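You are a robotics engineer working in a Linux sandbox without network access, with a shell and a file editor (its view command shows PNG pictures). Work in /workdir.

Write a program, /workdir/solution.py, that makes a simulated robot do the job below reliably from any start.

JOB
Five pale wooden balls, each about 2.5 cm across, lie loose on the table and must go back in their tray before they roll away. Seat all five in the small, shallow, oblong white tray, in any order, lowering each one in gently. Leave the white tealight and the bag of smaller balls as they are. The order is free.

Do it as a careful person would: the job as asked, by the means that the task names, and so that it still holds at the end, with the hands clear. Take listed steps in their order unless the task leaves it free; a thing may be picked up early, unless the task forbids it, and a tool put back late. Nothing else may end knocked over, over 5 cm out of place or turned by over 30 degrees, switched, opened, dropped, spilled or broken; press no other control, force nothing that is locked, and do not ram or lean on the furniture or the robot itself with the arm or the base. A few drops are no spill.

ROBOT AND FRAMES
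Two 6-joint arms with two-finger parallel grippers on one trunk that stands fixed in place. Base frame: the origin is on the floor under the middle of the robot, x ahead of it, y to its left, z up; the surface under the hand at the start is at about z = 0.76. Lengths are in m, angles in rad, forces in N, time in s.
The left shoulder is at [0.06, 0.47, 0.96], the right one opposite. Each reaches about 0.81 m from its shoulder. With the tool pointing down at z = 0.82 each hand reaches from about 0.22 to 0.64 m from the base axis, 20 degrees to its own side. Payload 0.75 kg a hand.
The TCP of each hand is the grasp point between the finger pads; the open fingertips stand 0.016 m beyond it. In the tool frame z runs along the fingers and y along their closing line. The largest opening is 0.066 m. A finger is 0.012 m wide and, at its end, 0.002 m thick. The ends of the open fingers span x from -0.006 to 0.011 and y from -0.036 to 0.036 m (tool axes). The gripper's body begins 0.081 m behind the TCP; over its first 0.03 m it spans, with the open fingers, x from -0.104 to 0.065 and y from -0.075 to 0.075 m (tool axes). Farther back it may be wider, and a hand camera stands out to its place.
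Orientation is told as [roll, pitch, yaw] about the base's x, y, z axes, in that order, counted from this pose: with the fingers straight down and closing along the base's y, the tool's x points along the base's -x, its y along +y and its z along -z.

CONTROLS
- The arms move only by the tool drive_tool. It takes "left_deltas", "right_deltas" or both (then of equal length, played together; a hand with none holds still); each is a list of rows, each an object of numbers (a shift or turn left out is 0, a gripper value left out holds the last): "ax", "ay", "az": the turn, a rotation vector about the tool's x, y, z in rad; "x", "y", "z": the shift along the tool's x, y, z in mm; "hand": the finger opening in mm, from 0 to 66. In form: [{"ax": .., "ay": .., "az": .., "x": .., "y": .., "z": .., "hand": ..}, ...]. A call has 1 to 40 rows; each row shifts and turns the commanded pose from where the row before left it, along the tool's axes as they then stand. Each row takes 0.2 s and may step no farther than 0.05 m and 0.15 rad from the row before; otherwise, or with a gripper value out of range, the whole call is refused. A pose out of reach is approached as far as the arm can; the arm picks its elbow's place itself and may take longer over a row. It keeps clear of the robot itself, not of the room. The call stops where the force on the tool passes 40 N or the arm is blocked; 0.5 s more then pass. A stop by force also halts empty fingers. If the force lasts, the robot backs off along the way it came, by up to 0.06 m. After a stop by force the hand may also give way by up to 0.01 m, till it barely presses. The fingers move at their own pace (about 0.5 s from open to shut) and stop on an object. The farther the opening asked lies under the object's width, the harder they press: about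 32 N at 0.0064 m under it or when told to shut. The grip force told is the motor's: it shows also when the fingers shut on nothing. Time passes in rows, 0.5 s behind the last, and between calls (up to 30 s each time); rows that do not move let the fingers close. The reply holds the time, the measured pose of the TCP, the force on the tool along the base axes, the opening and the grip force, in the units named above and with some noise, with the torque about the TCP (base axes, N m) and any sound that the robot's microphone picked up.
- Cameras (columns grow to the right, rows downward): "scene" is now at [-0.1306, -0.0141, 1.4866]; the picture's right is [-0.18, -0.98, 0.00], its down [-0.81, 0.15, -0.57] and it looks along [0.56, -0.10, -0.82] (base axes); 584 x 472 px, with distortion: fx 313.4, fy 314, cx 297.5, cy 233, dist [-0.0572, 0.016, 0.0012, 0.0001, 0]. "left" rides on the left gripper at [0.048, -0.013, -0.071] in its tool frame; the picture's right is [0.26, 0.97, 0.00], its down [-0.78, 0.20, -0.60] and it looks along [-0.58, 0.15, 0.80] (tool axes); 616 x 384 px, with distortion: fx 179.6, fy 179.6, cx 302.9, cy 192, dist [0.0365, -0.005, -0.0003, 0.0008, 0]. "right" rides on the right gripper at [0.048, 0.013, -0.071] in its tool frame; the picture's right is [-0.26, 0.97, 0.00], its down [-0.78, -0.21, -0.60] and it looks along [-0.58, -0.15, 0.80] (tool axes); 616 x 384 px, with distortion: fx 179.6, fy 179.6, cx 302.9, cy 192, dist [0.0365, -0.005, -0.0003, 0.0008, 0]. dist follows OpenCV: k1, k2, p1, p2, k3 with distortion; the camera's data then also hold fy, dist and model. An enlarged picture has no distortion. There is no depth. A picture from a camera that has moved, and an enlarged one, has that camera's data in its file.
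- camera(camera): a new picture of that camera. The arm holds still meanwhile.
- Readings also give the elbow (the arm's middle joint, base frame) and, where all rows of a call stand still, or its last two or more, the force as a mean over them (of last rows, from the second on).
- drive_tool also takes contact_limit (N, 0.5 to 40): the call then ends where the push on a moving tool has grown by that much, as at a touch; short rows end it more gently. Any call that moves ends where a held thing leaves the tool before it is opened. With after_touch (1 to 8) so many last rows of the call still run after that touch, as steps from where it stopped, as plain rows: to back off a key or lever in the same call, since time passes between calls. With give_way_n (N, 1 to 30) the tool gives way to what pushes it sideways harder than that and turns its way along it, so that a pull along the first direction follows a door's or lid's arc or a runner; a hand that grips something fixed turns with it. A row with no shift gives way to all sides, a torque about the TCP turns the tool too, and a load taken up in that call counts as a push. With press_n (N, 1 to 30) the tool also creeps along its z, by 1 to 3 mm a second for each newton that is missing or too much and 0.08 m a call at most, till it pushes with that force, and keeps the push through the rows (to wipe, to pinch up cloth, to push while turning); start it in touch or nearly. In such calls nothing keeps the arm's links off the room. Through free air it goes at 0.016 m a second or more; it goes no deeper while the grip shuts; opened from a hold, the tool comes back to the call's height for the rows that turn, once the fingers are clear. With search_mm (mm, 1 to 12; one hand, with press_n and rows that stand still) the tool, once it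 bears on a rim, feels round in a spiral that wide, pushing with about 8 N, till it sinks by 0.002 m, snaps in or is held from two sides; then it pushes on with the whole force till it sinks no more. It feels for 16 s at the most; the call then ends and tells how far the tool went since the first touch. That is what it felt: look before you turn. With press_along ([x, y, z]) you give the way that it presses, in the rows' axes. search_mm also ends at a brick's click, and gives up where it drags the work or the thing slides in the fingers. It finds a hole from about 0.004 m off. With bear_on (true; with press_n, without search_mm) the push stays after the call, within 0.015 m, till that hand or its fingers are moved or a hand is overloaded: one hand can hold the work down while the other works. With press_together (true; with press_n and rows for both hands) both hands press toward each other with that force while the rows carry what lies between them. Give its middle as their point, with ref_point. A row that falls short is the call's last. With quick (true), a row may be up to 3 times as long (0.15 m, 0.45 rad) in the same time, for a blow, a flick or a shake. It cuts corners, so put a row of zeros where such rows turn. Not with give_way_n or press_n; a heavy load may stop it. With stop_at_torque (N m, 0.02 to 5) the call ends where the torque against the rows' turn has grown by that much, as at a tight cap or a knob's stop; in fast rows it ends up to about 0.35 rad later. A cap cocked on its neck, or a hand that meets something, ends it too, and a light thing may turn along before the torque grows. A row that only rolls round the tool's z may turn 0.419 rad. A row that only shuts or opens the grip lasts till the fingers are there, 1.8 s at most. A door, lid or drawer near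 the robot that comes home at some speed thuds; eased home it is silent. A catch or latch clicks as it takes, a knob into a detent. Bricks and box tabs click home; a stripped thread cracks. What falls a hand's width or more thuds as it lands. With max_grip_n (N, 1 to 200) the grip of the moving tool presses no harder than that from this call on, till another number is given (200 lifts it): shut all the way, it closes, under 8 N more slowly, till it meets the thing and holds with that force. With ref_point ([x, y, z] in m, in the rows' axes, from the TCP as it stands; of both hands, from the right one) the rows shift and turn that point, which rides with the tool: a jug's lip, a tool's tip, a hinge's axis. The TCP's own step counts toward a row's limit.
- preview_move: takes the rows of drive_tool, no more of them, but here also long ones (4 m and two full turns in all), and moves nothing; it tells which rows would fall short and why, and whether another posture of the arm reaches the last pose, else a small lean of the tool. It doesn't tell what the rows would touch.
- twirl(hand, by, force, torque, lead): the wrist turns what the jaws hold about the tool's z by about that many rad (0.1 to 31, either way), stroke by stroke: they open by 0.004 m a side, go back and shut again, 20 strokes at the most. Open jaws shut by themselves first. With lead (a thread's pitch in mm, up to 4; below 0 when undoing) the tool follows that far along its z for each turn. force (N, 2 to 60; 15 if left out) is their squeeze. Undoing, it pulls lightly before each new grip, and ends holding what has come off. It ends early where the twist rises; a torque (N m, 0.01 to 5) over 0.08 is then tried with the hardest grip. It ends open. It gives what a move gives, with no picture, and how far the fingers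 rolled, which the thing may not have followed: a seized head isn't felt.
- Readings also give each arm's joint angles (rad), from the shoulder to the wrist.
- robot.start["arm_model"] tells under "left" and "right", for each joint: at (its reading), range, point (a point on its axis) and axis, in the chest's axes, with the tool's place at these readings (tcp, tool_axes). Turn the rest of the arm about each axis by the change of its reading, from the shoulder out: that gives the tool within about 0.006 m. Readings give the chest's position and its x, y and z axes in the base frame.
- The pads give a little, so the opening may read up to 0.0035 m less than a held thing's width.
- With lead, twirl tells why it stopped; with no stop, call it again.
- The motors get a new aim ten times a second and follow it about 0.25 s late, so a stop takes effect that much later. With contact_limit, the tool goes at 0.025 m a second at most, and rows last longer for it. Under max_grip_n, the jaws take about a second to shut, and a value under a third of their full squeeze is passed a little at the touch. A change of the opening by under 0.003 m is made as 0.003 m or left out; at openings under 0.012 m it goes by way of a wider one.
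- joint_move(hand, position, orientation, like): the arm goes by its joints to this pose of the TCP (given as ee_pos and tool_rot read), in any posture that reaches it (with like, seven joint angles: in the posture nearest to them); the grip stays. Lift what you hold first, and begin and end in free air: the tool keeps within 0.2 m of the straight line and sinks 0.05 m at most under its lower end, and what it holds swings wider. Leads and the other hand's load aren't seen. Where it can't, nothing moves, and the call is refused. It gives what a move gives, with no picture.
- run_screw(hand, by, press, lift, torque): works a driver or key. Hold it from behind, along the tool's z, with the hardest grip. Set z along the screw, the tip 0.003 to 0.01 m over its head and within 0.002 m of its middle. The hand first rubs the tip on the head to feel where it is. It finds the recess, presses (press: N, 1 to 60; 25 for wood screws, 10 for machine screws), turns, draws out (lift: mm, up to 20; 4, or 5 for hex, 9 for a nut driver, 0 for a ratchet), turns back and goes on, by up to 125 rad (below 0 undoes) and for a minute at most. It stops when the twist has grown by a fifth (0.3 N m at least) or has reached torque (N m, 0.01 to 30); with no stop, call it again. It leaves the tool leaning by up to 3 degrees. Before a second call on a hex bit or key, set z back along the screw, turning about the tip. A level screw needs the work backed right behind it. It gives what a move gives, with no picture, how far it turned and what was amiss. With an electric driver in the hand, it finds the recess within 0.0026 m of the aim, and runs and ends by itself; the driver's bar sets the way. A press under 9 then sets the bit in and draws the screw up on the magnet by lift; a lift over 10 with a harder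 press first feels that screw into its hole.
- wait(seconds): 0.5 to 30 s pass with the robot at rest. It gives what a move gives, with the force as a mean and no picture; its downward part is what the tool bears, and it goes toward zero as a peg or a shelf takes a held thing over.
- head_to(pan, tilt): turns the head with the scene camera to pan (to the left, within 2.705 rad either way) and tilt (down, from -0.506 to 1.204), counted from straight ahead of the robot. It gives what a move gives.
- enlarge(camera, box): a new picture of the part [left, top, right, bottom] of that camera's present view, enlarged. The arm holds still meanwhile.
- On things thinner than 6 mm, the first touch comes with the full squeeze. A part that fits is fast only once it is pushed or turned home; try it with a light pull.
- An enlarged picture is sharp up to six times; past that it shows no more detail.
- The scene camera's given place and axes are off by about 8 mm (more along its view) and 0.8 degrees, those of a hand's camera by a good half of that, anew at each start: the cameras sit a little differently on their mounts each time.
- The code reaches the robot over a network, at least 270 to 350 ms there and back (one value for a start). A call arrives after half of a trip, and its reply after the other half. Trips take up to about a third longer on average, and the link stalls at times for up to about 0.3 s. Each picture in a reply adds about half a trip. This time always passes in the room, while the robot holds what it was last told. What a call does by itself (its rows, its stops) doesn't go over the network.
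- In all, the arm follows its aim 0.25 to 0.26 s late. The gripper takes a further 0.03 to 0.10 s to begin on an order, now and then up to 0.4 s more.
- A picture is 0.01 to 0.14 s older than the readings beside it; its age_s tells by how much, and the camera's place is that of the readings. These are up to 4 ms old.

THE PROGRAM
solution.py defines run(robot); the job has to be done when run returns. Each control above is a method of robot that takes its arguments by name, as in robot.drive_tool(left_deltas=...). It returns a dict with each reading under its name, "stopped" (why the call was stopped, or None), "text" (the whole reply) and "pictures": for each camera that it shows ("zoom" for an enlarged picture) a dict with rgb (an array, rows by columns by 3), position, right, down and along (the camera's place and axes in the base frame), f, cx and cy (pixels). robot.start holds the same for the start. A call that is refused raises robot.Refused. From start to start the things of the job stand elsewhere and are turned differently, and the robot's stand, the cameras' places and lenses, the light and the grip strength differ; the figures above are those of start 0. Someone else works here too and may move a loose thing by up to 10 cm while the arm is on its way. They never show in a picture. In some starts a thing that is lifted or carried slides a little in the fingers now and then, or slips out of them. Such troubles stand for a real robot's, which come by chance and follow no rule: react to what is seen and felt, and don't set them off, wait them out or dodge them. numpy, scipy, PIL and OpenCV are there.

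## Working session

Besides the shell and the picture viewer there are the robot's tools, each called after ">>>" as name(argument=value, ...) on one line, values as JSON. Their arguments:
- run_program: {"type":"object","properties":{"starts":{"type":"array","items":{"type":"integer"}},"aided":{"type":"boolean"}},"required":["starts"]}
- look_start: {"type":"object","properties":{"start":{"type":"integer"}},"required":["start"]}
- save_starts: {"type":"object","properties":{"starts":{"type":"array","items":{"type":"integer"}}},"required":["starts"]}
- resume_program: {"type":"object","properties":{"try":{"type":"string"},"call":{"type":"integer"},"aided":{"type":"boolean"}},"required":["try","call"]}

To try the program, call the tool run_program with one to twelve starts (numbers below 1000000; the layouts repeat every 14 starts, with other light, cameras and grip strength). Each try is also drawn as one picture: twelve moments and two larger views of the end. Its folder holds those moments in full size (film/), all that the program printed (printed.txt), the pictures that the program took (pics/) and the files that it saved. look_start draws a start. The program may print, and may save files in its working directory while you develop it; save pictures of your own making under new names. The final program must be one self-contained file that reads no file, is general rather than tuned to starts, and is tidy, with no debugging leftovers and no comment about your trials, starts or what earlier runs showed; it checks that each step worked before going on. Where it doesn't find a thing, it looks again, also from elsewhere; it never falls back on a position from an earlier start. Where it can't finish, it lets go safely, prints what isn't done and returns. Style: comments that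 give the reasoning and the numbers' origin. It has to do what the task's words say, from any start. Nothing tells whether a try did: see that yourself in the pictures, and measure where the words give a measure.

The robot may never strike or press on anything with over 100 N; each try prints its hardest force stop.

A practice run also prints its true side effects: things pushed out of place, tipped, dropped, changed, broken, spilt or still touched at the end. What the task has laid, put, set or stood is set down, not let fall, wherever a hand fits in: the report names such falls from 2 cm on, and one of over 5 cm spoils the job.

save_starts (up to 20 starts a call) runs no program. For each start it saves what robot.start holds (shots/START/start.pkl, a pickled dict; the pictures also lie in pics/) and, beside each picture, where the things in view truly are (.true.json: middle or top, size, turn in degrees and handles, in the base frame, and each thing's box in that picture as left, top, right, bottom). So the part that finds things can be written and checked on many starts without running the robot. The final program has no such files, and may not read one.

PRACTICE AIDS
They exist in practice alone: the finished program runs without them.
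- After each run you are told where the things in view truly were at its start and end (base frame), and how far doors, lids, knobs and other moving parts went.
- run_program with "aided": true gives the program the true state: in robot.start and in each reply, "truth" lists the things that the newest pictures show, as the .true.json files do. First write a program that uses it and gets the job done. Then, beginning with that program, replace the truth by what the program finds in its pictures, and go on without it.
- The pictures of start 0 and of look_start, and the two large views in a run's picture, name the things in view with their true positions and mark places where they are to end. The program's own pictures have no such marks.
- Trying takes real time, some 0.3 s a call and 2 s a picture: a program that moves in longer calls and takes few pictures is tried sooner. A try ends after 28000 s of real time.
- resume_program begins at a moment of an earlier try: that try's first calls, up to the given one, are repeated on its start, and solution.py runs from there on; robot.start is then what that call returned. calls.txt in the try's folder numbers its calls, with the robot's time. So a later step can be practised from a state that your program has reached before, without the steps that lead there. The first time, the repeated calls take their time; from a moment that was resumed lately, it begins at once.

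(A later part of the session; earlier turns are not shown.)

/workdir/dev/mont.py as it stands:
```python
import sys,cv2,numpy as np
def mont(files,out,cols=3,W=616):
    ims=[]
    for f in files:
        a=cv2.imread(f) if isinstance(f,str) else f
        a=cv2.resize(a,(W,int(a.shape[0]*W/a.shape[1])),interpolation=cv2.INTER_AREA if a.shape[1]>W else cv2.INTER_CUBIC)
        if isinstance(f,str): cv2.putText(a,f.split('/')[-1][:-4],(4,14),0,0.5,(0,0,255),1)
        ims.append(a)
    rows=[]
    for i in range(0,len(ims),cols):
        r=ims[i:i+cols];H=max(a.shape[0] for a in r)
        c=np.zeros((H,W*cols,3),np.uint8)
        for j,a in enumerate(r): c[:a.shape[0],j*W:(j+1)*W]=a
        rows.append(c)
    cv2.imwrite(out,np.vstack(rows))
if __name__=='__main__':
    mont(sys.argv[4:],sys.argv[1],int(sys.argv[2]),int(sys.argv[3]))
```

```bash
            arm, ball, taker = move
            try:
                self.pick(arm, ball, table)
                if taker is None:
                    self.seat(arm, table)
                else:
                    self.rest(arm, [taker], table, but=ball)
            except Miss as miss:
                print(f"Trying again: {miss}.")
                self.failures.append((arm, ball))
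            arm.park()
        print(f"Not done: {BALL_COUNT - len(table.seated)} of the balls are not seen in the tray.")


def run(robot):
    Job(robot).run()
E
cat > dev/footer.py <<'E'


# ======================= development logging =======================
import pickle as _pk, sys as _sys, traceback as _tb
_VIEWS = []; _TRUTH = {}; _LINES = []
np.set_printoptions(precision=4, suppress=True, linewidth=200)
def _say(*a):
    _LINES.append(' '.join(str(x) for x in a))
_print = print
def print(*a):
    _say('PRINT', *a)
class _Spy:
    def __init__(s, r): s._r = r; s.start = r.start; s.Refused = r.Refused; s.n = 0; s.note(r.start)
    def note(s, x):
        if x.get('truth'):
            _TRUTH['balls'] = [t['centre'] for t in x['truth'] if t['name'] == 'large wooden ball']
            for t in x['truth']:
                if t['name'] in ('ball tray', 'tealight'): _TRUTH[t['name']] = (t['centre'], t['yaw'])
    def __getattr__(s, name):
        def f(**k):
            x = getattr(s._r, name)(**k); s.n += 1; _TRUTH['n'] = s.n; s.note(x)
            if name == 'drive_tool':
                h = 'left' if 'left_deltas' in k else 'right'
                who = [fr.name for fr in _tb.extract_stack()[:-1] if fr.name not in ('drive', 'move', 'go', 'g')][-1]
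                extra = [l for l in x['text'].split('\n') if 'sound' in l or 'heard' in l]
                _say('   ', s.n, x['clock'], who, h, len(k[h + '_deltas']), x[h + '_ee_pos'], x[h + '_wrist_force'], x[h + '_gripper_width'], x[h + '_grip_force'], ('STOP ' + x['stopped']) if x['stopped'] else '', *extra)
            return x
        return f
_vinit = View.__init__
def _vi(self, picture, position=None, axes=None):
    _vinit(self, picture, position, axes)
    names = [fr.name for fr in _tb.extract_stack()[:-1] if fr.name != 'g']
    p = {k: v for k, v in picture.items() if k != 'rgb'}
    self.rec = dict(pic=p, png=cv2.imencode('.png', np.asarray(picture['rgb']))[1], position=self.position, axes=self.axes, stack=names[-3:], truth=dict(_TRUTH), calls=[])
    _VIEWS.append(self.rec)
View.__init__ = _vi
def _plain(x):
    if isinstance(x, Tray): return dict(centre=x.centre, yaw=x.yaw)
    if isinstance(x, Sighting): return dict(centre=x.centre, arc=x.arc, seen=x.seen)
    if isinstance(x, (list, tuple)): return [_plain(y) for y in x]
    return x
def _recv(f):
    def g(view, *a, **k):
        r = f(view, *a, **k); view.rec['calls'].append((f.__name__, _plain(a), k, _plain(r))); return r
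    return g
find_balls, search_tray, refine_tray, locate_camera, find_tealight = map(_recv, (find_balls, search_tray, refine_tray, locate_camera, find_tealight))
View.hide_ball = _recv(View.hide_ball)
def _wrap(cls, name, show):
    f = getattr(cls, name)
    def g(self, *a, **k):
        r = f(self, *a, **k); _say(name, '[v%d]' % (len(_VIEWS) - 1), show(self, a, r)); return r
    setattr(cls, name, g)
_mm = lambda v: (np.asarray(v) * 1000).round(1).tolist()
def _err(p):
    B = _TRUTH.get('balls')
    return _mm(min((p - b for b in np.array(B)), key=np.linalg.norm)) if B else ''
_wrap(Job, 'survey', lambda s, a, t: f"tray {t.tray and (_mm(t.tray.centre[:2]), round(float(np.degrees(t.tray.yaw)), 1))} loose {[_mm(b[:2]) for b in t.loose]} seated {[_mm(t.tray.to_local(b)[:2]) for b in t.seated]} tea {t.tealight}")
_wrap(Job, 'choose', lambda s, a, r: r and (r[0].side, _mm(r[1]), r[2] and r[2].side))
_wrap(Job, 'sight_ball', lambda s, a, r: None if r is None else f"{_mm(r)} vs expected {_mm(r - a[1])} tool {_mm((r - a[0].pose()[0]) @ a[0].pose()[1])} err {_err(r)} arcs {[(round(float(b['arc']), 2), round(float(b['seen']), 2)) for b in _VIEWS[-1]['calls'][-1][3]]}")
_wrap(Arm, 'learn_twist', lambda s, a, r: np.degrees(turn_vector(s.twist)).round(1))
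_wrap(Arm, 'calibrate', lambda s, a, r: (s.side, s.calibrated, _mm(s.lens.position)))
_wrap(Job, 'check_held', lambda s, a, r: a[0].held is not None and _mm(a[0].held))
def _tr(s, a, r):
    c = [c for c in _VIEWS[-1]['calls'] if c[0] == 'refine_tray'][-1][3]
    T = _TRUTH.get('ball tray'); t = c[0]
    e = f"err {_mm(t['centre'] - T[0] - [0, 0, .012])} {(np.degrees(t['yaw']) - T[1] + 90) % 180 - 90:.1f}" if T else ''
    return f"{'OK' if r else 'NONE'} vs expected {_mm(t['centre'] - a[1].centre)} {np.degrees(t['yaw'] - a[1].yaw):.1f} {e} ev {[(len(x), round(float(np.mean(x)), 2) if len(x) else 0) for x in c[1]]} balls {r and [_mm(r[0].to_local(b)[:2]) for b in r[1]]}"
_wrap(Job, 'sight_tray', _tr)
_wrap(Job, 'lower', lambda s, a, r: f"{r} at {_mm(a[1])} lean {np.degrees(np.arccos(-a[2][2, 2])):.0f} roll {np.degrees(np.arcsin(a[2][2, 1])):.0f}")
_run = run
def run(robot):
    try:
        _run(_Spy(robot))
    except Exception:
        _say('PRINT', _tb.format_exc())
    _pk.dump(_VIEWS, open('views.pkl', 'wb')); open('log.txt', 'w').write('\n'.join(_LINES) + '\n')
    for l in _LINES:
        if l.startswith('PRINT'): _print(l[6:])
E
cat > dev/build.sh <<'E'
cat /workdir/dev/main.py /workdir/dev/footer.py > /workdir/solution.py; python3 -m py_compile /workdir/solution.py
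E
sh dev/build.sh
cat > dev/t7.py <<'E'
import sys,time; sys.path.insert(0,'dev')
import pickle,numpy as np
from main import *
class R: start=pickle.load(open('shots/0/start.pkl','rb'))
J=Job(R)
np.set_printoptions(precision=1,suppress=True)
for c,yaw in (((.467,-.144),102),((.449,.002),98),((.436,-.243),-2),((.4,-.06),8),((.413,.053),60),((.421,-.072),85)):
  tray=Tray(np.array([*c,RIM_Z]),np.radians(yaw))
  for arm in J.arms:
    seated=[];o=[];t=time.time()
    for k in range(5):
        cost,ax,sp=plan_seat(arm,tray,seated)
        if ax is None: break
        w,b=clearances(sp[None],ax,RELEASE_OPENING,tray,[(b,BALL_R) for b in seated])
        g=min([flat_distance(sp,s)-.025 for s in seated]+[b[0],.099])
        seated.append(sp);o.append('(%.0f,%.0f) c%.0f l%.0f r%.0f w%.0f b%.0f|'%(*tray.to_local(sp)[:2]*1000,cost,np.degrees(np.arccos(-ax[2,2])),np.degrees(np.arcsin(ax[2,1])),w[0]*1000,g*1000))
    if o:print(c,arm.side,*o,round(time.time()-t,1))
E
python3 dev/t7.py
```

```text
/dev/vda        252G  1.8G   80G   3% /
(0.467, -0.144) right (-52,-0) c3 l5 r-4 w5 b99| (52,0) c3 l5 r-4 w5 b79| (-24,-12) c7 l10 r-0 w6 b3| (16,-0) c8 l10 r-3 w7 b5| (-20,18) c11 l5 r2 w4 b3| 0.8
(0.449, 0.002) left (52,-0) c2 l10 r5 w5 b99| (-52,-6) c4 l20 r5 w5 b73| (24,-6) c7 l10 r-3 w6 b3| (-24,-0) c7 l15 r-4 w6 b4| (8,18) c14 l10 r-9 w5 b4| 0.4
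(0.449, 0.002) right (-52,-6) c3 l10 r-7 w5 b99| (40,0) c4 l15 r-0 w6 b48| (-24,-6) c8 l15 r-4 w6 b3| (8,-6) c10 l15 r-4 w6 b5| (-36,18) c11 l10 r7 w4 b2| 0.4
(0.436, -0.243) right (52,0) c2 l5 r2 w6 b99| (-52,-0) c2 l5 r2 w6 b79| (24,-6) c7 l10 r-3 w6 b4| (-24,6) c7 l5 r-1 w6 b3| (32,18) c15 l5 r-4 w8 b0| 0.8
(0.4, -0.06) left (-40,-6) c4 l15 r-4 w6 b99| (40,12) c4 l15 r4 w6 b42| (44,-18) c9 l25 r6 w6 b5| (4,-6) c11 l15 r0 w12 b4| (-20,12) c17 l15 r7 w7 b-0| 0.3
(0.4, -0.06) right (-52,-0) c2 l5 r4 w6 b99| (52,-0) c2 l5 r4 w6 b79| (-24,6) c6 l10 r-0 w6 b4| (20,-0) c7 l10 r-0 w6 b4| (-8,-18) c14 l10 r-7 w6 b3| 0.8
(0.413, 0.053) left (-44,-6) c3 l10 r5 w6 b99| (44,-0) c3 l5 r2 w6 b56| (-28,18) c8 l10 r-3 w5 b4| (16,-6) c9 l10 r5 w7 b4| (-12,-6) c13 l10 r-10 w6 b3| 0.8
(0.413, 0.053) right (-52,0) c2 l15 r-0 w5 b99| (40,-0) c7 l25 r0 w6 b62| (-24,0) c7 l15 r-0 w6 b3| (8,-0) c10 l15 r-0 w6 b7| (-8,18) c29 l15 r15 w5 b-1| 0.3
(0.421, -0.072) left (52,-6) c5 l20 r10 w6 b99| (20,-6) c9 l20 r0 w6 b3| (-44,-6) c10 l30 r-0 w5 b21| (-16,-6) c13 l25 r6 w6 b3| (36,18) c15 l20 r-14 w4 b3| 0.2
(0.421, -0.072) right (52,-0) c2 l5 r-2 w5 b99| (-52,0) c2 l5 r-2 w5 b79| (24,6) c7 l10 r3 w6 b3| (-24,-6) c7 l15 r-0 w6 b4| (-12,18) c14 l5 r4 w5 b2| 0.8
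```

```bash
cd /workdir && cat dev/main.py
```

```text
"""Put five loose wooden balls into their tray.

The head camera surveys the table and says what lies where. Its mount and the arms'
readings are each off by far more than a pointed finger forgives on a ball, so every grasp
and every setting down is steered by the hand's own camera, calibrated on the fingertips.
One ball is moved at a time, and the table is surveyed anew after each, so whatever has
rolled, slipped or been moved meanwhile is simply found again. A ball that no hand can take
all the way is set down where the other hand reaches it.

Lengths are in m and angles in rad, in the base frame unless a comment says otherwise.
"""
from dataclasses import dataclass, field

import cv2
import numpy as np
from scipy import ndimage
from scipy.optimize import least_squares, minimize
from scipy.spatial.transform import Rotation

# The things, from the task's words and from measuring them.
BALL_COUNT = 5
TABLE_Z = 0.76
BALL_R = 0.0125
BALL_Z = TABLE_Z + BALL_R
TEALIGHT_R = 0.019
TEALIGHT_TOP = TABLE_Z + 0.015
TRAY_HALF = np.array([0.075, 0.0375])  # outside of the rim: along, across
TRAY_CORNER = 0.009
TRAY_WALL = 0.0025
TRAY_FLOOR = 0.002
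RIM_Z = TABLE_Z + 0.024

# The hand, in tool axes. A finger is a wedge: its end is 10 mm wide and 2 mm thick, and
# it grows by 0.2 mm on either edge and by 0.42 mm outward for each mm behind the end.
TIP_Z = 0.016
PAD_X = 0.0025  # the middle of the x range given for the finger ends
TIP_HALF_WIDTH = 0.005
TIP_THICKNESS = 0.002
FINGER_FLARE = 0.2
FINGER_SLOPE = 0.42
PICK_OPENING = 0.044  # nearly 10 mm of play on either side of a ball
RELEASE_OPENING = 0.032  # frees the ball, yet fits between the tray's walls
GRIP_N = 20

# The arm, from arm_model: two links of about 0.3 m, then 0.2 m from the wrist to the TCP.
LINK = 0.303
WRIST_TO_TCP = 0.2
WRIST_REACH = 0.592  # leaves the elbow bent by 25 degrees
DOWNWARD = np.diag([-1.0, 1.0, -1.0])  # tool axes at roll = pitch = yaw = 0
UP = np.array([0.0, 0.0, 1.0])

# A carried ball passes this far over the table: other balls and the rim stand 25 mm, and
# friction lets the hand trail up to 12 mm below its command.
CARRY_GAP = 0.042
# Speeds in m a row (0.2 s).
TRAVEL_STEP = 0.04
CARRY_STEP = 0.012
SINK_STEP = 0.008
GENTLE_STEP = 0.003


class Miss(Exception):
    """A step did not work. The hand withdraws, and the table is surveyed anew."""


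def unit(v):
    return v / np.linalg.norm(v, axis=-1, keepdims=True)


def flat_distance(a, b):
    return np.linalg.norm((np.asarray(a) - b)[..., :2], axis=-1)


def turn_about(vector):
    return Rotation.from_rotvec(vector).as_matrix()


def turn_vector(matrix):
    return Rotation.from_matrix(matrix).as_rotvec()


def grid_of(xs, ys, z):
    return np.stack(np.meshgrid(xs, ys, [z], indexing="ij"), axis=-1)[:, :, 0]


@dataclass
class Tray:
    centre: np.ndarray  # of the rim
    yaw: float  # of the long side

    def to_local(self, points):
        return (points - self.centre) @ turn_about(self.yaw * UP)

    def to_base(self, points):
        return points @ turn_about(self.yaw * UP).T + self.centre

    def outside_by(self, points):
        """Level distance of points from the rim's outer edge, negative within it."""
        over = np.abs(self.to_local(points)[..., :2]) - (TRAY_HALF - TRAY_CORNER)
        return np.linalg.norm(np.maximum(over, 0), axis=-1) + np.minimum(over.max(axis=-1), 0) - TRAY_CORNER


@dataclass
class Table:
    """What a survey found."""
    tray: Tray = None
    loose: list = field(default_factory=list)
    seated: list = field(default_factory=list)
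    tealight: np.ndarray = None

    def shifted(self, by):
        return Table(self.tray and Tray(self.tray.centre + by, self.tray.yaw),
                     [ball + by for ball in self.loose], [ball + by for ball in self.seated],
                     None if self.tealight is None else self.tealight + by)

    def obstacles(self, but=None):
        """The round things as spheres (centre, radius), without the ball that lies at `but`."""
        spheres = [(ball, BALL_R) for ball in self.loose + self.seated
                   if but is None or flat_distance(ball, but) > BALL_R]
        if self.tealight is not None:
            spheres.append((self.tealight - 0.006 * UP, TEALIGHT_R + 0.001))
        return spheres


# ---------------------------------------------------------------- seeing

class View:
    """A picture with its camera, optionally placed otherwise than the robot reports it."""

    def __init__(self, picture, position=None, axes=None):
        self.position = np.asarray(picture["position"], float) if position is None else position
        self.axes = camera_axes(picture) if axes is None else axes
        self.f = np.array([picture["f"], picture.get("fy", picture["f"])])
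        self.centre = np.array([picture["cx"], picture["cy"]])
        self.dist = np.asarray(picture.get("dist", np.zeros(5)), float)
        # Logarithms make differences independent of exposure and colour cast; the 8 grey
        # levels added keep the grain in dark parts from blowing up.
        rgb = cv2.GaussianBlur(np.asarray(picture["rgb"], np.float32), (0, 0), 0.8) + 8
        grey = rgb.mean(axis=2)
        self.raw_light = np.log(grey)
        # Pale wood is about 0.2 warmer than the white things round it, in sun and shade.
        warmth = np.log(rgb[..., 0] / rgb[..., 2])
        # Where even blue is clipped, a ball can't be told from the table.
        self.glare = (rgb[..., 2] > 255).astype(np.float32)
        # The robot's own parts are dark and not warm. What they hide counts as unseen (NaN).
        dark = (grey < 0.42 * np.percentile(grey, 80)) & (warmth < np.median(warmth) + 0.12)
        hidden = ndimage.binary_dilation(dark, iterations=2)
        self.warmth = np.where(hidden, np.nan, warmth)
        self.light = np.where(hidden, np.nan, self.raw_light)

    def project(self, points):
        local = (points - self.position) @ self.axes
        # The clip keeps the distortion polynomial from folding far points into the picture.
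        x, y = np.moveaxis(np.clip(local[..., :2] / np.maximum(local[..., 2:], 1e-6), -2, 2), -1, 0)
        k1, k2, p1, p2, k3 = self.dist
        r2 = x * x + y * y
        k = 1 + r2 * (k1 + r2 * (k2 + r2 * k3))
        return np.stack([x * k + 2 * p1 * x * y + p2 * (r2 + 2 * x * x),
                         y * k + 2 * p2 * x * y + p1 * (r2 + 2 * y * y)], axis=-1) * self.f + self.centre

    def sample(self, image, points):
        pixels = self.project(points)
        return ndimage.map_coordinates(image, [pixels[..., 1], pixels[..., 0]], order=1, cval=np.nan)

    def at_height(self, point, z):
        """Where the line of sight through a point meets the level z."""
        sight = point - self.position
        return self.position + sight * (z - self.position[2]) / sight[2]

    def box_round(self, point, half_width):
        """The box to enlarge that shows this far to the left and right of a point."""
        rows, cols = self.light.shape
        half = self.f[0] * half_width / np.linalg.norm(point - self.position)
        half = np.clip(half, cols / 12, cols / 2) * np.array([1, rows / cols])  # six times at most
        middle = np.clip(self.project(point), half, [cols, rows] - half)
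        return [int(v) for v in (*(middle - half), *(middle + half))]

    def rings(self, centres, scales, count):
        """Circles of so many ball radii that face the camera, as [centre, spoke, scale, xyz]."""
        sight = unit(centres - self.position)
        across = unit(np.cross(sight, self.axes[:, 1]))
        angle = np.arange(count)[:, None] * 2 * np.pi / count
        spokes = np.cos(angle) * across[..., None, :] + np.sin(angle) * np.cross(sight, across)[..., None, :]
        return centres[..., None, None, :] + spokes[..., None, :] * BALL_R * np.asarray(scales)[:, None]

    def hide_ball(self, centre):
        outline = self.project(self.rings(centre, [1.15], 24)[:, 0])
        mask = cv2.fillConvexPoly(np.zeros(self.light.shape, np.uint8), outline.astype(np.int32), 1) > 0
        self.light[mask] = self.warmth[mask] = np.nan


def camera_axes(picture):
    return np.array([picture[name] for name in ("right", "down", "along")], float).T


@dataclass
class Sighting:
    centre: np.ndarray  # the distance follows from the ball's known size
    arc: float  # share of the outline that was found
    seen: float  # share of the outline that was neither hidden nor in glare


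def fit_ball(view, guess):
    """Fit a sphere's outline to where the warmth falls off round a guess. None if there is none."""
    rng = np.random.default_rng(0)
    centre, count = guess, 72
    for span in (0.6, 0.25):  # in radii: first widely round the guess, then closely round the fit
        angle = BALL_R / np.linalg.norm(centre - view.position)
        pixel = 1 / (angle * view.f[0])  # in radii
        points = view.rings(centre, np.arange(1 - span - 2 * pixel, 1 + span + 2 * pixel, pixel / 3), count)
        profile = view.sample(view.warmth, points)
        gap = max(3, int(0.09 / pixel))  # a pixel or 3 % of the radius, whichever is more
        fall = ndimage.uniform_filter1d(np.nan_to_num(profile[:, :-2 * gap] - profile[:, 2 * gap:]), gap | 1)
        spokes = np.flatnonzero(fall.max(axis=1) > 0.012)  # above the grain
        if len(spokes) < 12:
            return None
        rays = unit(points[spokes, fall[spokes].argmax(axis=1) + gap] - view.position)
        weight = np.minimum(fall[spokes].max(axis=1), 0.06)
        tolerance = max(0.03, 0.6 * pixel) * angle
        # A sphere's outline is a cone of rays, and any three rays fix a cone. Take the one
        # of about the right size that most rays agree with, and fit it to those.
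        a, b, c = rays[np.argsort(rng.random((150, len(rays))))[:, :3].T]
        axes = unit(np.cross(b - a, c - a))
        cosines = np.abs(axes @ rays.T)
        openings = np.arccos(np.minimum(np.abs(np.sum(axes * a, axis=1)), 1))
        agree = np.abs(np.arccos(np.minimum(cosines, 1)) - openings[:, None]) < tolerance
        agree &= (np.abs(openings / angle - 1) < 0.35)[:, None]
        keep = agree[(agree @ weight).argmax()]
        for _ in range(3):
            if keep.sum() < 12:
                return None
            cone = np.linalg.lstsq(rays[keep] * weight[keep, None], weight[keep], rcond=None)[0]
            opening = np.arccos(min(1 / np.linalg.norm(cone), 1))
            if not 0.5 < opening / angle < 2:
                return None
            keep = np.abs(np.arccos(np.minimum(rays @ unit(cone), 1)) - opening) < tolerance
        centre = view.position + unit(cone) * BALL_R / np.sin(opening)
    rim = view.rings(centre, [0.88, 1.12], count)
    seen = np.isfinite(view.sample(view.warmth, rim)).all(axis=1) & ~(view.sample(view.glare, rim[:, 0]) > 0.5)
    seen[spokes[keep]] = True
    # Wood's outline is a strong step; the faintly warm wax of a tealight gives a third of it.
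    if not keep.any() or np.percentile(weight[keep], 75) < 0.045:
        return None
    return Sighting(centre, keep.sum() / count, seen.mean())


def find_balls(view, middle, reach, tray=None, slack=0.12):
    """Balls that lie within reach of a point, the clearest first.

    slack is how far the size may differ from that of a ball on the table at that place.
    """
    steps = np.arange(-reach, reach, 0.003)
    grid = grid_of(middle[0] + steps, middle[1] + steps, middle[2])
    shown = np.isfinite(view.sample(view.raw_light, grid))
    # Candidates are warmer inside a ball's outline than outside it. In glare only a thin
    # crescent keeps its colour, hence the warmest of three inner rings.
    warmth = view.sample(view.warmth, view.rings(grid[shown], [0.6, 0.78, 0.95, 1.35], 16))
    excess = np.nan_to_num(np.fmax.reduce(warmth[..., :3], axis=-1) - warmth[..., 3])
    score = np.zeros(shown.shape)
    score[shown] = np.tanh(excess / 0.05).mean(axis=-1)
    score = ndimage.gaussian_filter(score, 0.7)
    peaks = (score == ndimage.maximum_filter(score, 3)) & (score > 0.15)
    found = []
    for guess in grid[peaks][np.argsort(-score[peaks])[:40]]:
        ball = fit_ball(view, guess)
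        if ball is None or ball.centre[2] >= view.position[2]:
            continue
        size = (view.position[2] - middle[2]) / (view.position[2] - ball.centre[2])
        # In the tray, walls and neighbours hide much of an outline, but nothing else is
        # warm. Outside it, tape and wooden things are: their outlines are at most 0.6 round.
        in_tray = tray is not None and tray.outside_by(view.at_height(ball.centre, middle[2])) < 0
        is_round = ball.arc > 0.3 if in_tray else ball.arc > max(0.42, 0.75 * ball.seen)
        if is_round and abs(size - 1) < slack:
            found.append(ball)
    balls = []
    for ball in sorted(found, key=lambda b: -b.arc):
        place = view.at_height(ball.centre, middle[2])
        if all(flat_distance(place, view.at_height(b.centre, middle[2])) > 1.5 * BALL_R for b in balls):
            balls.append(ball)
    return balls


def find_tealight(view, middle, reach):
    """The best white disc of a tealight's size, as (score of 1 at most, centre of its top)."""
    step = 0.001
    steps = np.arange(-reach, reach, step)
    grid = grid_of(middle[0] + steps, middle[1] + steps, TEALIGHT_TOP)
    light = view.sample(view.light, grid)
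    score = np.zeros(light.shape)
    angles = np.arange(24) * 2 * np.pi / 24
    for spoke in np.stack([np.cos(angles), np.sin(angles)], axis=1):
        inner, outer = (np.roll(light, -np.round(spoke * (TEALIGHT_R + d) / step).astype(int), (0, 1))
                        for d in (-0.003, 0.002))
        score += np.nan_to_num(np.tanh((inner - outer) / 0.06)) / len(angles)
    best = np.unravel_index(score.argmax(), score.shape)
    return score[best], grid[best]


def rim_points(spacing):
    """Points on the straight parts of the rim in the tray's frame, their normals and sides (0, 1: ends)."""
    points, normals, sides = [], [], []
    for side, (axis, sign) in enumerate([(0, 1), (0, -1), (1, 1), (1, -1)]):
        normal, tangent = sign * np.eye(3)[axis], np.eye(3)[1 - axis]
        half = TRAY_HALF[1 - axis] - TRAY_CORNER
        for along in np.linspace(-half, half, int(2 * half / spacing) + 1):
            points.append(normal * (TRAY_HALF[axis] - TRAY_WALL / 2) + along * tangent)
            normals.append(normal)
            sides.append(side)
    return np.array(points), np.array(normals), np.array(sides)


def search_tray(view, middle, reach, yaws):
    """The pose within reach of a point that fits the rim best, as (score of 1 at most, Tray).

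    The tray is as white as the table, but the top of its rim is lit, and what a camera sees
    just beyond it lies in the tray's shade. So on all four sides the light falls off across
    the rim, going away from the camera.
    """
    step, pad = 0.002, 45  # the padding holds half of the tray's diagonal
    steps = np.arange(-reach - pad * step, reach + pad * step, step / 2)
< truncated lines 322-674 >
... hand needs no more than its usual lean.
    costs = 0.02 * shortfall(room, 0.06) + 0.005 * shortfall(-span, -0.6) + 0.002 * shortfall(spots[:, 0], 0.36)
    for i in np.argsort(costs)[:10]:
        cost, axes = plan_pick(arm, spots[i], table)
        if axes is not None:
            return costs[i] + cost, axes, spots[i]
    return np.inf, None, None


# ---------------------------------------------------------------- the job

class Job:
    def __init__(self, robot):
        self.robot = robot
        self.arms = [Arm(robot, side) for side in ("left", "right")]
        self.head = None  # the scene camera's whole view
        self.landmarks = []  # (arm, place by the head camera, how far from there the arm saw it)
        self.failures = []  # (arm, place) of each attempt that went wrong

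    # -- surveying

    def aim_head(self, pan=0.0, tilt=0.95):
        self.robot.head_to(pan=pan, tilt=tilt)
        self.head = View(self.robot.camera(camera="scene")["pictures"]["scene"])

    def close_up(self, point, half_width):
        return View(self.robot.enlarge(camera="scene", box=self.head.box_round(point, half_width))["pictures"]["zoom"])

    def survey(self):
        """Look over the table within the arms' reach in overlapping enlarged pictures."""
        table, trays, tealights, sightings = Table(), [], [], []
        for y in (0.4, 0.14, -0.14, -0.4):
            middle = np.array([0.41, y, BALL_Z])
            view = self.close_up(middle, 0.27)
            trays.append(search_tray(view, middle + (RIM_Z - BALL_Z) * UP, 0.18, np.radians(range(0, 180, 3))))
            tealights.append(find_tealight(view, middle, 0.22))
            sightings += [(ball.arc, view.at_height(ball.centre, BALL_Z)) for ball in find_balls(view, middle, 0.27)]
        # A true rim scores about 1, veins and shadows up to 0.4.
        score, tray = max(trays, key=lambda found: found[0])
        if score > 0.55:
            view = self.close_up(tray.centre, 0.13)
            table.tray, _ = refine_tray(view, tray, [0.004, 0.004, 0, 0.03])
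            middle = table.tray.centre + (BALL_Z + TRAY_FLOOR - RIM_Z) * UP
            places = [view.at_height(ball.centre, middle[2]) for ball in find_balls(view, middle, 0.09, table.tray)]
            table.seated = [place for place in places if table.tray.outside_by(place) < 0][:BALL_COUNT]
            sightings += [(0, place + (BALL_Z - place[2]) * UP) for place in places]
        for _, place in sorted(sightings, key=lambda found: -found[0]):
            outside = table.tray is None or table.tray.outside_by(place) > 0
            if outside and all(flat_distance(place, other) > 1.5 * BALL_R for other in table.loose):
                table.loose.append(place)
        score, tealight = max(tealights, key=lambda found: found[0])
        if score > 0.5:
            table.tealight = tealight
        return table

    def offset(self, arm, place):
        """How far from the head camera's place this arm will find a thing, by the nearest landmark."""
        known = [(flat_distance(place, at) + (0 if by is arm else 0.15), shift) for by, at, shift in self.landmarks]
        return min(reversed(known), key=lambda mark: mark[0])[1] if known else np.zeros(3)

    # -- picking

    def sight_ball(self, arm, expected, reach):
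        """The ball nearest to where one is expected, by the hand's camera, or None."""
        view = arm.look(expected, 1.6 * (reach + BALL_R))
        balls = find_balls(view, expected, reach, slack=0.2)
        return min((ball.centre for ball in balls), key=lambda c: flat_distance(c, expected), default=None)

    def pick(self, arm, place, table):
        """Grasp the ball that the survey shows at a place, and lift it."""
        ball = place + self.offset(arm, place)
        around = table.shifted(ball - place)
        axes = plan_pick(arm, ball, around)[1]
        if axes is None:
            raise Miss("the ball is out of reach")

        def tcp_over(height):
            return ball + height * UP - axes @ [PAD_X, 0, TIP_Z - grip_depth(axes)]

        # The first view is taken from 3 cm to the side, so that the views on the way down
        # show the twist about all three axes.
        aside = 0.03 * unit(np.cross(ball - arm.shoulder, UP)) * arm.outward
        arm.go(tcp_over(0.11) + aside, axes)
        if not arm.calibrated:
            arm.calibrate()
            if not arm.calibrated:
                raise Miss(f"the {arm.side} camera does not show the fingertips clearly")
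        arm.open_to(PICK_OPENING)
        sightings = []
        for height, shift, reach in ((0.085, aside, 0.045), (0.07, 0, 0.018), (0.035, 0, 0.012)):
            arm.go(tcp_over(height) + shift, axes, SINK_STEP, sinking=True)
            ball = self.sight_ball(arm, ball, reach)
            if ball is None:
                raise Miss("the ball is no longer where it was")
            position, true_axes = arm.pose()
            sightings.append((*arm.reading(), (ball - position) @ true_axes))
        arm.learn_twist(sightings)
        position, true_axes = arm.pose()
        ball = position + true_axes @ sightings[-1][2]
        shift = (ball - place) * [1, 1, 0]
        axes = plan_pick(arm, ball, table.shifted(ball - place))[1]
        if axes is None:
            raise Miss("the ball is out of reach")
        if np.linalg.norm(turn_vector(true_axes.T @ axes)) > 0.04:
            arm.go(tcp_over(0.055), axes, 2 * SINK_STEP)

        for _ in range(3):
            # At 26 mm the tips are still above the ball; at 12 mm they stand on both sides of it.
            for height in (0.026, 0.012, 0.0):
                if height:
                    arm.go(tcp_over(height), axes, SINK_STEP, sinking=True)
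                else:
                    arm.move(tcp_over(0), axes, GENTLE_STEP, sinking=True, contact_limit=8)
                ball = self.sight_ball(arm, ball, 0.012)
                if ball is None:
                    raise Miss("the ball is no longer where it was")
            position, true_axes = arm.pose()
            in_hand = (ball - position) @ true_axes
            # The pads are 13 mm wide there. Along y the closing fingers centre the ball.
            if (np.abs(in_hand - [PAD_X, 0, TIP_Z - grip_depth(axes)]) < [0.0025, 0.003, 0.002]).all():
                break
            arm.go(tcp_over(0.05), axes, SINK_STEP)
        else:
            raise Miss("the fingers could not be centred on the ball")
        arm.table_rise = ball[2] - BALL_Z
        self.landmarks.append((arm, place, shift))

        arm.drive([{"hand": 0}], max_grip_n=GRIP_N)
        if not 1.6 * BALL_R < arm.opening() < 2.2 * BALL_R:  # the pads give by up to 3.5 mm
            raise Miss("the fingers did not close on the ball")
        arm.held = in_hand * [1, 0, 1]
        arm.go(tcp_over(CARRY_GAP), axes, SINK_STEP)

    # -- setting down

    def carry(self, arm, over, axes):
        """Bring the held ball over a point, low and slowly, so that it has little way to fall."""
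        centre = np.array([over[0], over[1], BALL_Z + arm.table_rise + CARRY_GAP])
        arm.go(centre - axes @ arm.held, axes, CARRY_STEP)

    def check_held(self, arm):
        """See where the ball sits in the fingers now: it may have slid."""
        view = View(arm.picture(arm.held, 0.03), arm.lens.position, arm.lens.axes)
        ball = fit_ball(view, arm.held)
        if ball is not None and ball.arc > 0.3 and np.linalg.norm(ball.centre - arm.held) < 0.012:
            arm.held = ball.centre * [1, 0, 1]

    def lower(self, arm, centre, axes, opening):
        """Lower the held ball till it rests with its centre there, let go and rise."""
        self.check_held(arm)
        # If a fingertip is lower than the ball's underside, it is the tip that lands.
        tips = finger_points(opening, TIP_Z - arm.held[2]) @ axes.T
        landing = centre + max(-tips[:, 2].min() - BALL_R, 0) * UP - axes @ arm.held
        # Lined up just above the rim, then down to 1 mm past the floor: the soft joints
        # turn that into a touch of about a newton.
        arm.go(landing + 0.026 * UP, axes, SINK_STEP, sinking=True)
        for height in (0.008, -0.001):
            touched = arm.move(landing + height * UP, axes, GENTLE_STEP, sinking=True, contact_limit=8)
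            if arm.held is None:
                raise Miss("the ball slipped out of the fingers")
            if touched:
                break
        if arm.pose()[0][2] - landing[2] > 0.006:
            arm.go(landing + CARRY_GAP * UP, axes, SINK_STEP)
            return False
        arm.open_to(opening)
        arm.move(arm.pose()[0] + 0.05 * UP, axes, SINK_STEP)
        return True

    def sight_tray(self, arm, expected, reach):
        """The tray and the balls in it by the hand's camera, or None if the rim isn't there."""
        view = arm.look()
        position, axes = arm.pose()
        view.hide_ball(position + axes @ arm.held)
        tray = expected
        if reach:
            tray = search_tray(view, expected.centre, reach, expected.yaw + np.radians(range(-12, 13, 2)))[1]
        tray, evidence = refine_tray(view, tray, [0.004, 0.004, 0.002, 0.03])
        clear = [len(side) >= 5 and side.mean() > 0.4 for side in evidence]
        # A long side fixes the tray across, and an end fixes it lengthwise.
        if not (any(clear[2:]) and (any(clear[:2]) or not reach) and np.concatenate(evidence).mean() > 0.4):
            return None
        middle = tray.centre + (BALL_Z + TRAY_FLOOR - RIM_Z) * UP
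        places = [view.at_height(ball.centre, middle[2]) for ball in find_balls(view, middle, 0.08, tray, 0.2)]
        return tray, [place for place in places if tray.outside_by(place) < 0]

    def try_seat(self, arm, table):
        """Set the held ball into the tray as the survey shows it. False if that no longer holds."""
        tray = Tray(table.tray.centre + self.offset(arm, table.tray.centre) + arm.table_rise * UP, table.tray.yaw)
        seated = [table.tray.to_local(ball) for ball in table.seated]
        axes = plan_seat(arm, tray, [tray.to_base(ball) for ball in seated])[1]
        if axes is None:
            return False
        # The camera sees the 6 cm behind the held ball: put the tray's near corner there.
        back = unit(axes[:, 0] * [1, 1, 0])
        extent = np.abs(tray.to_local(tray.centre + back)[:2]) @ TRAY_HALF
        self.carry(arm, tray.centre + max(extent - 0.04, 0) * back, axes)
        seen = self.sight_tray(arm, tray, 0.04)
        # The head camera and the landmarks leave up to 2 cm; beyond that the tray was moved.
        if seen is None or flat_distance(seen[0].centre, tray.centre) > 0.025:
            return False
        # The head camera knows the tray's yaw to a degree, so any difference is the arm's twist.
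        tray, near = seen
        pivot = arm.pose()[0]
        turn = turn_about((table.tray.yaw - tray.yaw) * UP)
        arm.twist = turn @ arm.twist
        near = [tray.to_local(ball) for ball in near]
        tray = Tray(arm.pose()[0] + turn @ (tray.centre - pivot), table.tray.yaw)
        self.landmarks.append((arm, table.tray.centre, (tray.centre - table.tray.centre) * [1, 1, 0]))
        seated = near + [ball for ball in seated if all(flat_distance(ball, other) > BALL_R for other in near)]
        _, axes, spot = plan_seat(arm, tray, [tray.to_base(ball) for ball in seated],
                                  [(a, cost + 10 * np.linalg.norm(turn_vector(a.T @ axes)))
                                   for a, cost in hand_poses(arm, tray.centre)])
        if axes is None:
            return False
        self.carry(arm, spot, axes)
        seen = self.sight_tray(arm, tray, 0)
        if seen is None:
            return False
        return self.lower(arm, seen[0].to_base(tray.to_local(spot)), axes, RELEASE_OPENING)

    def seat(self, arm, table):
        for _ in range(3):
            if table.tray is not None and self.try_seat(arm, table):
                return
            # Carry the ball to this arm's side, out of the head camera's way, and look again.
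            y = arm.pose()[0][1] + 0.28 * arm.outward
            aside = np.array([0.36, np.clip(y, -0.5, 0.5), BALL_Z])
            self.carry(arm, aside, plan_pick(arm, aside, Table())[1])
            table = self.survey()
        self.rest(arm, self.arms, table)
        raise Miss("the ball could not be set into the tray")

    def rest(self, arm, takers, table, but=None):
        """Set the held ball down on a free part of the table."""
        _, axes, spot = plan_rest(arm, takers, table, but)
        if axes is None:
            raise Miss("there is no free place for the ball")
        spot = spot + self.offset(arm, spot) + arm.table_rise * UP
        self.carry(arm, spot, axes)
        if not self.lower(arm, spot, axes, PICK_OPENING):
            raise Miss("something is in the way on the table")

    # -- the whole

    def choose(self, table):
        """The easiest next move as (arm, ball, the arm to pass it to or None), or None."""
        seat_cost = {arm: plan_seat(arm, table.shifted(self.offset(arm, table.tray.centre)).tray,
                                    table.shifted(self.offset(arm, table.tray.centre)).seated)[0] for arm in self.arms}
        options = []
        for arm, other in (self.arms, self.arms[::-1]):
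            for ball in table.loose:
                shift = self.offset(arm, ball)
                cost = plan_pick(arm, ball + shift, table.shifted(shift))[0]
                cost += 15 * sum(by is arm and flat_distance(ball, at) < 0.03 for by, at in self.failures)
                options.append((cost + seat_cost[arm], arm, ball, None))
                # Passing a ball on means grasping it twice, so it has to be clearly easier.
                if seat_cost[other] < seat_cost[arm]:
                    options.append((cost + seat_cost[other] + 12, arm, ball, other))
        best = min(options, key=lambda option: option[0], default=(np.inf,))
        return best[1:] if np.isfinite(best[0]) else None

    def run(self):
        for arm in self.arms:
            arm.park()
        self.aim_head()
        for _ in range(24):
            table = self.survey()
            if len(table.seated) == BALL_COUNT:
                print("All five balls lie in the tray.")
                return
            move = table.tray and self.choose(table)
            if not move:
                break
            arm, ball, taker = move
            try:
                self.pick(arm, ball, table)
                if taker is None:
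                    self.seat(arm, table)
                else:
                    self.rest(arm, [taker], table, but=ball)
            except Miss as miss:
                print(f"Trying again: {miss}.")
                self.failures.append((arm, ball))
            arm.park()
        print(f"Not done: {BALL_COUNT - len(table.seated)} of the balls are not seen in the tray.")


def run(robot):
    Job(robot).run()
```

```bash
cd /workdir && cat dev/footer.py && cat dev/build.sh && cat dev/util.py && ls runs
```

```text
# ======================= development logging =======================
import pickle as _pk, sys as _sys, traceback as _tb
_VIEWS = []; _TRUTH = {}; _LINES = []
np.set_printoptions(precision=4, suppress=True, linewidth=200)
def _say(*a):
    _LINES.append(' '.join(str(x) for x in a))
_print = print
def print(*a):
    _say('PRINT', *a)
class _Spy:
    def __init__(s, r): s._r = r; s.start = r.start; s.Refused = r.Refused; s.n = 0; s.note(r.start)
    def note(s, x):
        if x.get('truth'):
            _TRUTH['balls'] = [t['centre'] for t in x['truth'] if t['name'] == 'large wooden ball']
            for t in x['truth']:
                if t['name'] in ('ball tray', 'tealight'): _TRUTH[t['name']] = (t['centre'], t['yaw'])
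    def __getattr__(s, name):
        def f(**k):
            x = getattr(s._r, name)(**k); s.n += 1; _TRUTH['n'] = s.n; s.note(x)
            if name == 'drive_tool':
                h = 'left' if 'left_deltas' in k else 'right'
                who = [fr.name for fr in _tb.extract_stack()[:-1] if fr.name not in ('drive', 'move', 'go', 'g')][-1]
                extra = [l for l in x['text'].split('\n') if 'sound' in l or 'heard' in l]
                _say('   ', s.n, x['clock'], who, h, len(k[h + '_deltas']), x[h + '_ee_pos'], x[h + '_wrist_force'], x[h + '_gripper_width'], x[h + '_grip_force'], ('STOP ' + x['stopped']) if x['stopped'] else '', *extra)
            return x
        return f
_vinit = View.__init__
def _vi(self, picture, position=None, axes=None):
    _vinit(self, picture, position, axes)
    names = [fr.name for fr in _tb.extract_stack()[:-1] if fr.name != 'g']
    p = {k: v for k, v in picture.items() if k != 'rgb'}
    self.rec = dict(pic=p, png=cv2.imencode('.png', np.asarray(picture['rgb']))[1], position=self.position, axes=self.axes, stack=names[-3:], truth=dict(_TRUTH), calls=[])
    _VIEWS.append(self.rec)
View.__init__ = _vi
def _plain(x):
    if isinstance(x, Tray): return dict(centre=x.centre, yaw=x.yaw)
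    if isinstance(x, Sighting): return dict(centre=x.centre, arc=x.arc, seen=x.seen)
    if isinstance(x, (list, tuple)): return [_plain(y) for y in x]
    return x
def _recv(f):
    def g(view, *a, **k):
        r = f(view, *a, **k); view.rec['calls'].append((f.__name__, _plain(a), k, _plain(r))); return r
    return g
find_balls, search_tray, refine_tray, locate_camera, find_tealight = map(_recv, (find_balls, search_tray, refine_tray, locate_camera, find_tealight))
View.hide_ball = _recv(View.hide_ball)
def _wrap(cls, name, show):
    f = getattr(cls, name)
    def g(self, *a, **k):
        r = f(self, *a, **k); _say(name, '[v%d]' % (len(_VIEWS) - 1), show(self, a, r)); return r
    setattr(cls, name, g)
_mm = lambda v: (np.asarray(v) * 1000).round(1).tolist()
def _err(p):
    B = _TRUTH.get('balls')
    return _mm(min((p - b for b in np.array(B)), key=np.linalg.norm)) if B else ''
_wrap(Job, 'survey', lambda s, a, t: f"tray {t.tray and (_mm(t.tray.centre[:2]), round(float(np.degrees(t.tray.yaw)), 1))} loose {[_mm(b[:2]) for b in t.loose]} seated {[_mm(t.tray.to_local(b)[:2]) for b in t.seated]} tea {t.tealight}")
_wrap(Job, 'choose', lambda s, a, r: r and (r[0].side, _mm(r[1]), r[2] and r[2].side))
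_wrap(Job, 'sight_ball', lambda s, a, r: None if r is None else f"{_mm(r)} vs expected {_mm(r - a[1])} tool {_mm((r - a[0].pose()[0]) @ a[0].pose()[1])} err {_err(r)} arcs {[(round(float(b['arc']), 2), round(float(b['seen']), 2)) for b in _VIEWS[-1]['calls'][-1][3]]}")
_wrap(Arm, 'learn_twist', lambda s, a, r: np.degrees(turn_vector(s.twist)).round(1))
_wrap(Arm, 'calibrate', lambda s, a, r: (s.side, s.calibrated, _mm(s.lens.position)))
_wrap(Job, 'check_held', lambda s, a, r: a[0].held is not None and _mm(a[0].held))
def _tr(s, a, r):
    c = [c for c in _VIEWS[-1]['calls'] if c[0] == 'refine_tray'][-1][3]
    T = _TRUTH.get('ball tray'); t = c[0]
    e = f"err {_mm(t['centre'] - T[0] - [0, 0, .012])} {(np.degrees(t['yaw']) - T[1] + 90) % 180 - 90:.1f}" if T else ''
    return f"{'OK' if r else 'NONE'} vs expected {_mm(t['centre'] - a[1].centre)} {np.degrees(t['yaw'] - a[1].yaw):.1f} {e} ev {[(len(x), round(float(np.mean(x)), 2) if len(x) else 0) for x in c[1]]} balls {r and [_mm(r[0].to_local(b)[:2]) for b in r[1]]}"
_wrap(Job, 'sight_tray', _tr)
_wrap(Job, 'lower', lambda s, a, r: f"{r} at {_mm(a[1])} lean {np.degrees(np.arccos(-a[2][2, 2])):.0f} roll {np.degrees(np.arcsin(a[2][2, 1])):.0f}")
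_run = run
def run(robot):
    try:
        _run(_Spy(robot))
    except Exception:
        _say('PRINT', _tb.format_exc())
    _pk.dump(_VIEWS, open('views.pkl', 'wb')); open('log.txt', 'w').write('\n'.join(_LINES) + '\n')
    for l in _LINES:
        if l.startswith('PRINT'): _print(l[6:])
cat /workdir/dev/main.py /workdir/dev/footer.py > /workdir/solution.py; python3 -m py_compile /workdir/solution.py
import pickle,numpy as np,cv2,sys
sys.path.insert(0,'/workdir/dev')
from mont import mont
np.set_printoptions(precision=4,suppress=True,linewidth=200)
def load(run): return pickle.load(open(f'/workdir/runs/{run}/log.pkl','rb'))
def pic(e): return list(e[2]['pictures'].values())[0]
def bgr(p): return np.ascontiguousarray(p['rgb'][...,::-1])
from scipy.spatial.transform import Rotation as Rot
R0=np.diag([-1.,1,-1])
def pose(r,h): return np.array(r[h+'_ee_pos']), Rot.from_euler('xyz',r[h+'_tool_rot']).as_matrix()@R0
def toolframe(e,h):
    p=pic(e);P,R=pose(e[3],h)
    return R.T@(p['position']-P),R.T@np.array([p['right'],p['down'],p['along']]).T
002_start0
002_start7
003_start0
003_start11
003_start5
003_start7
006_start11
006_start5
```

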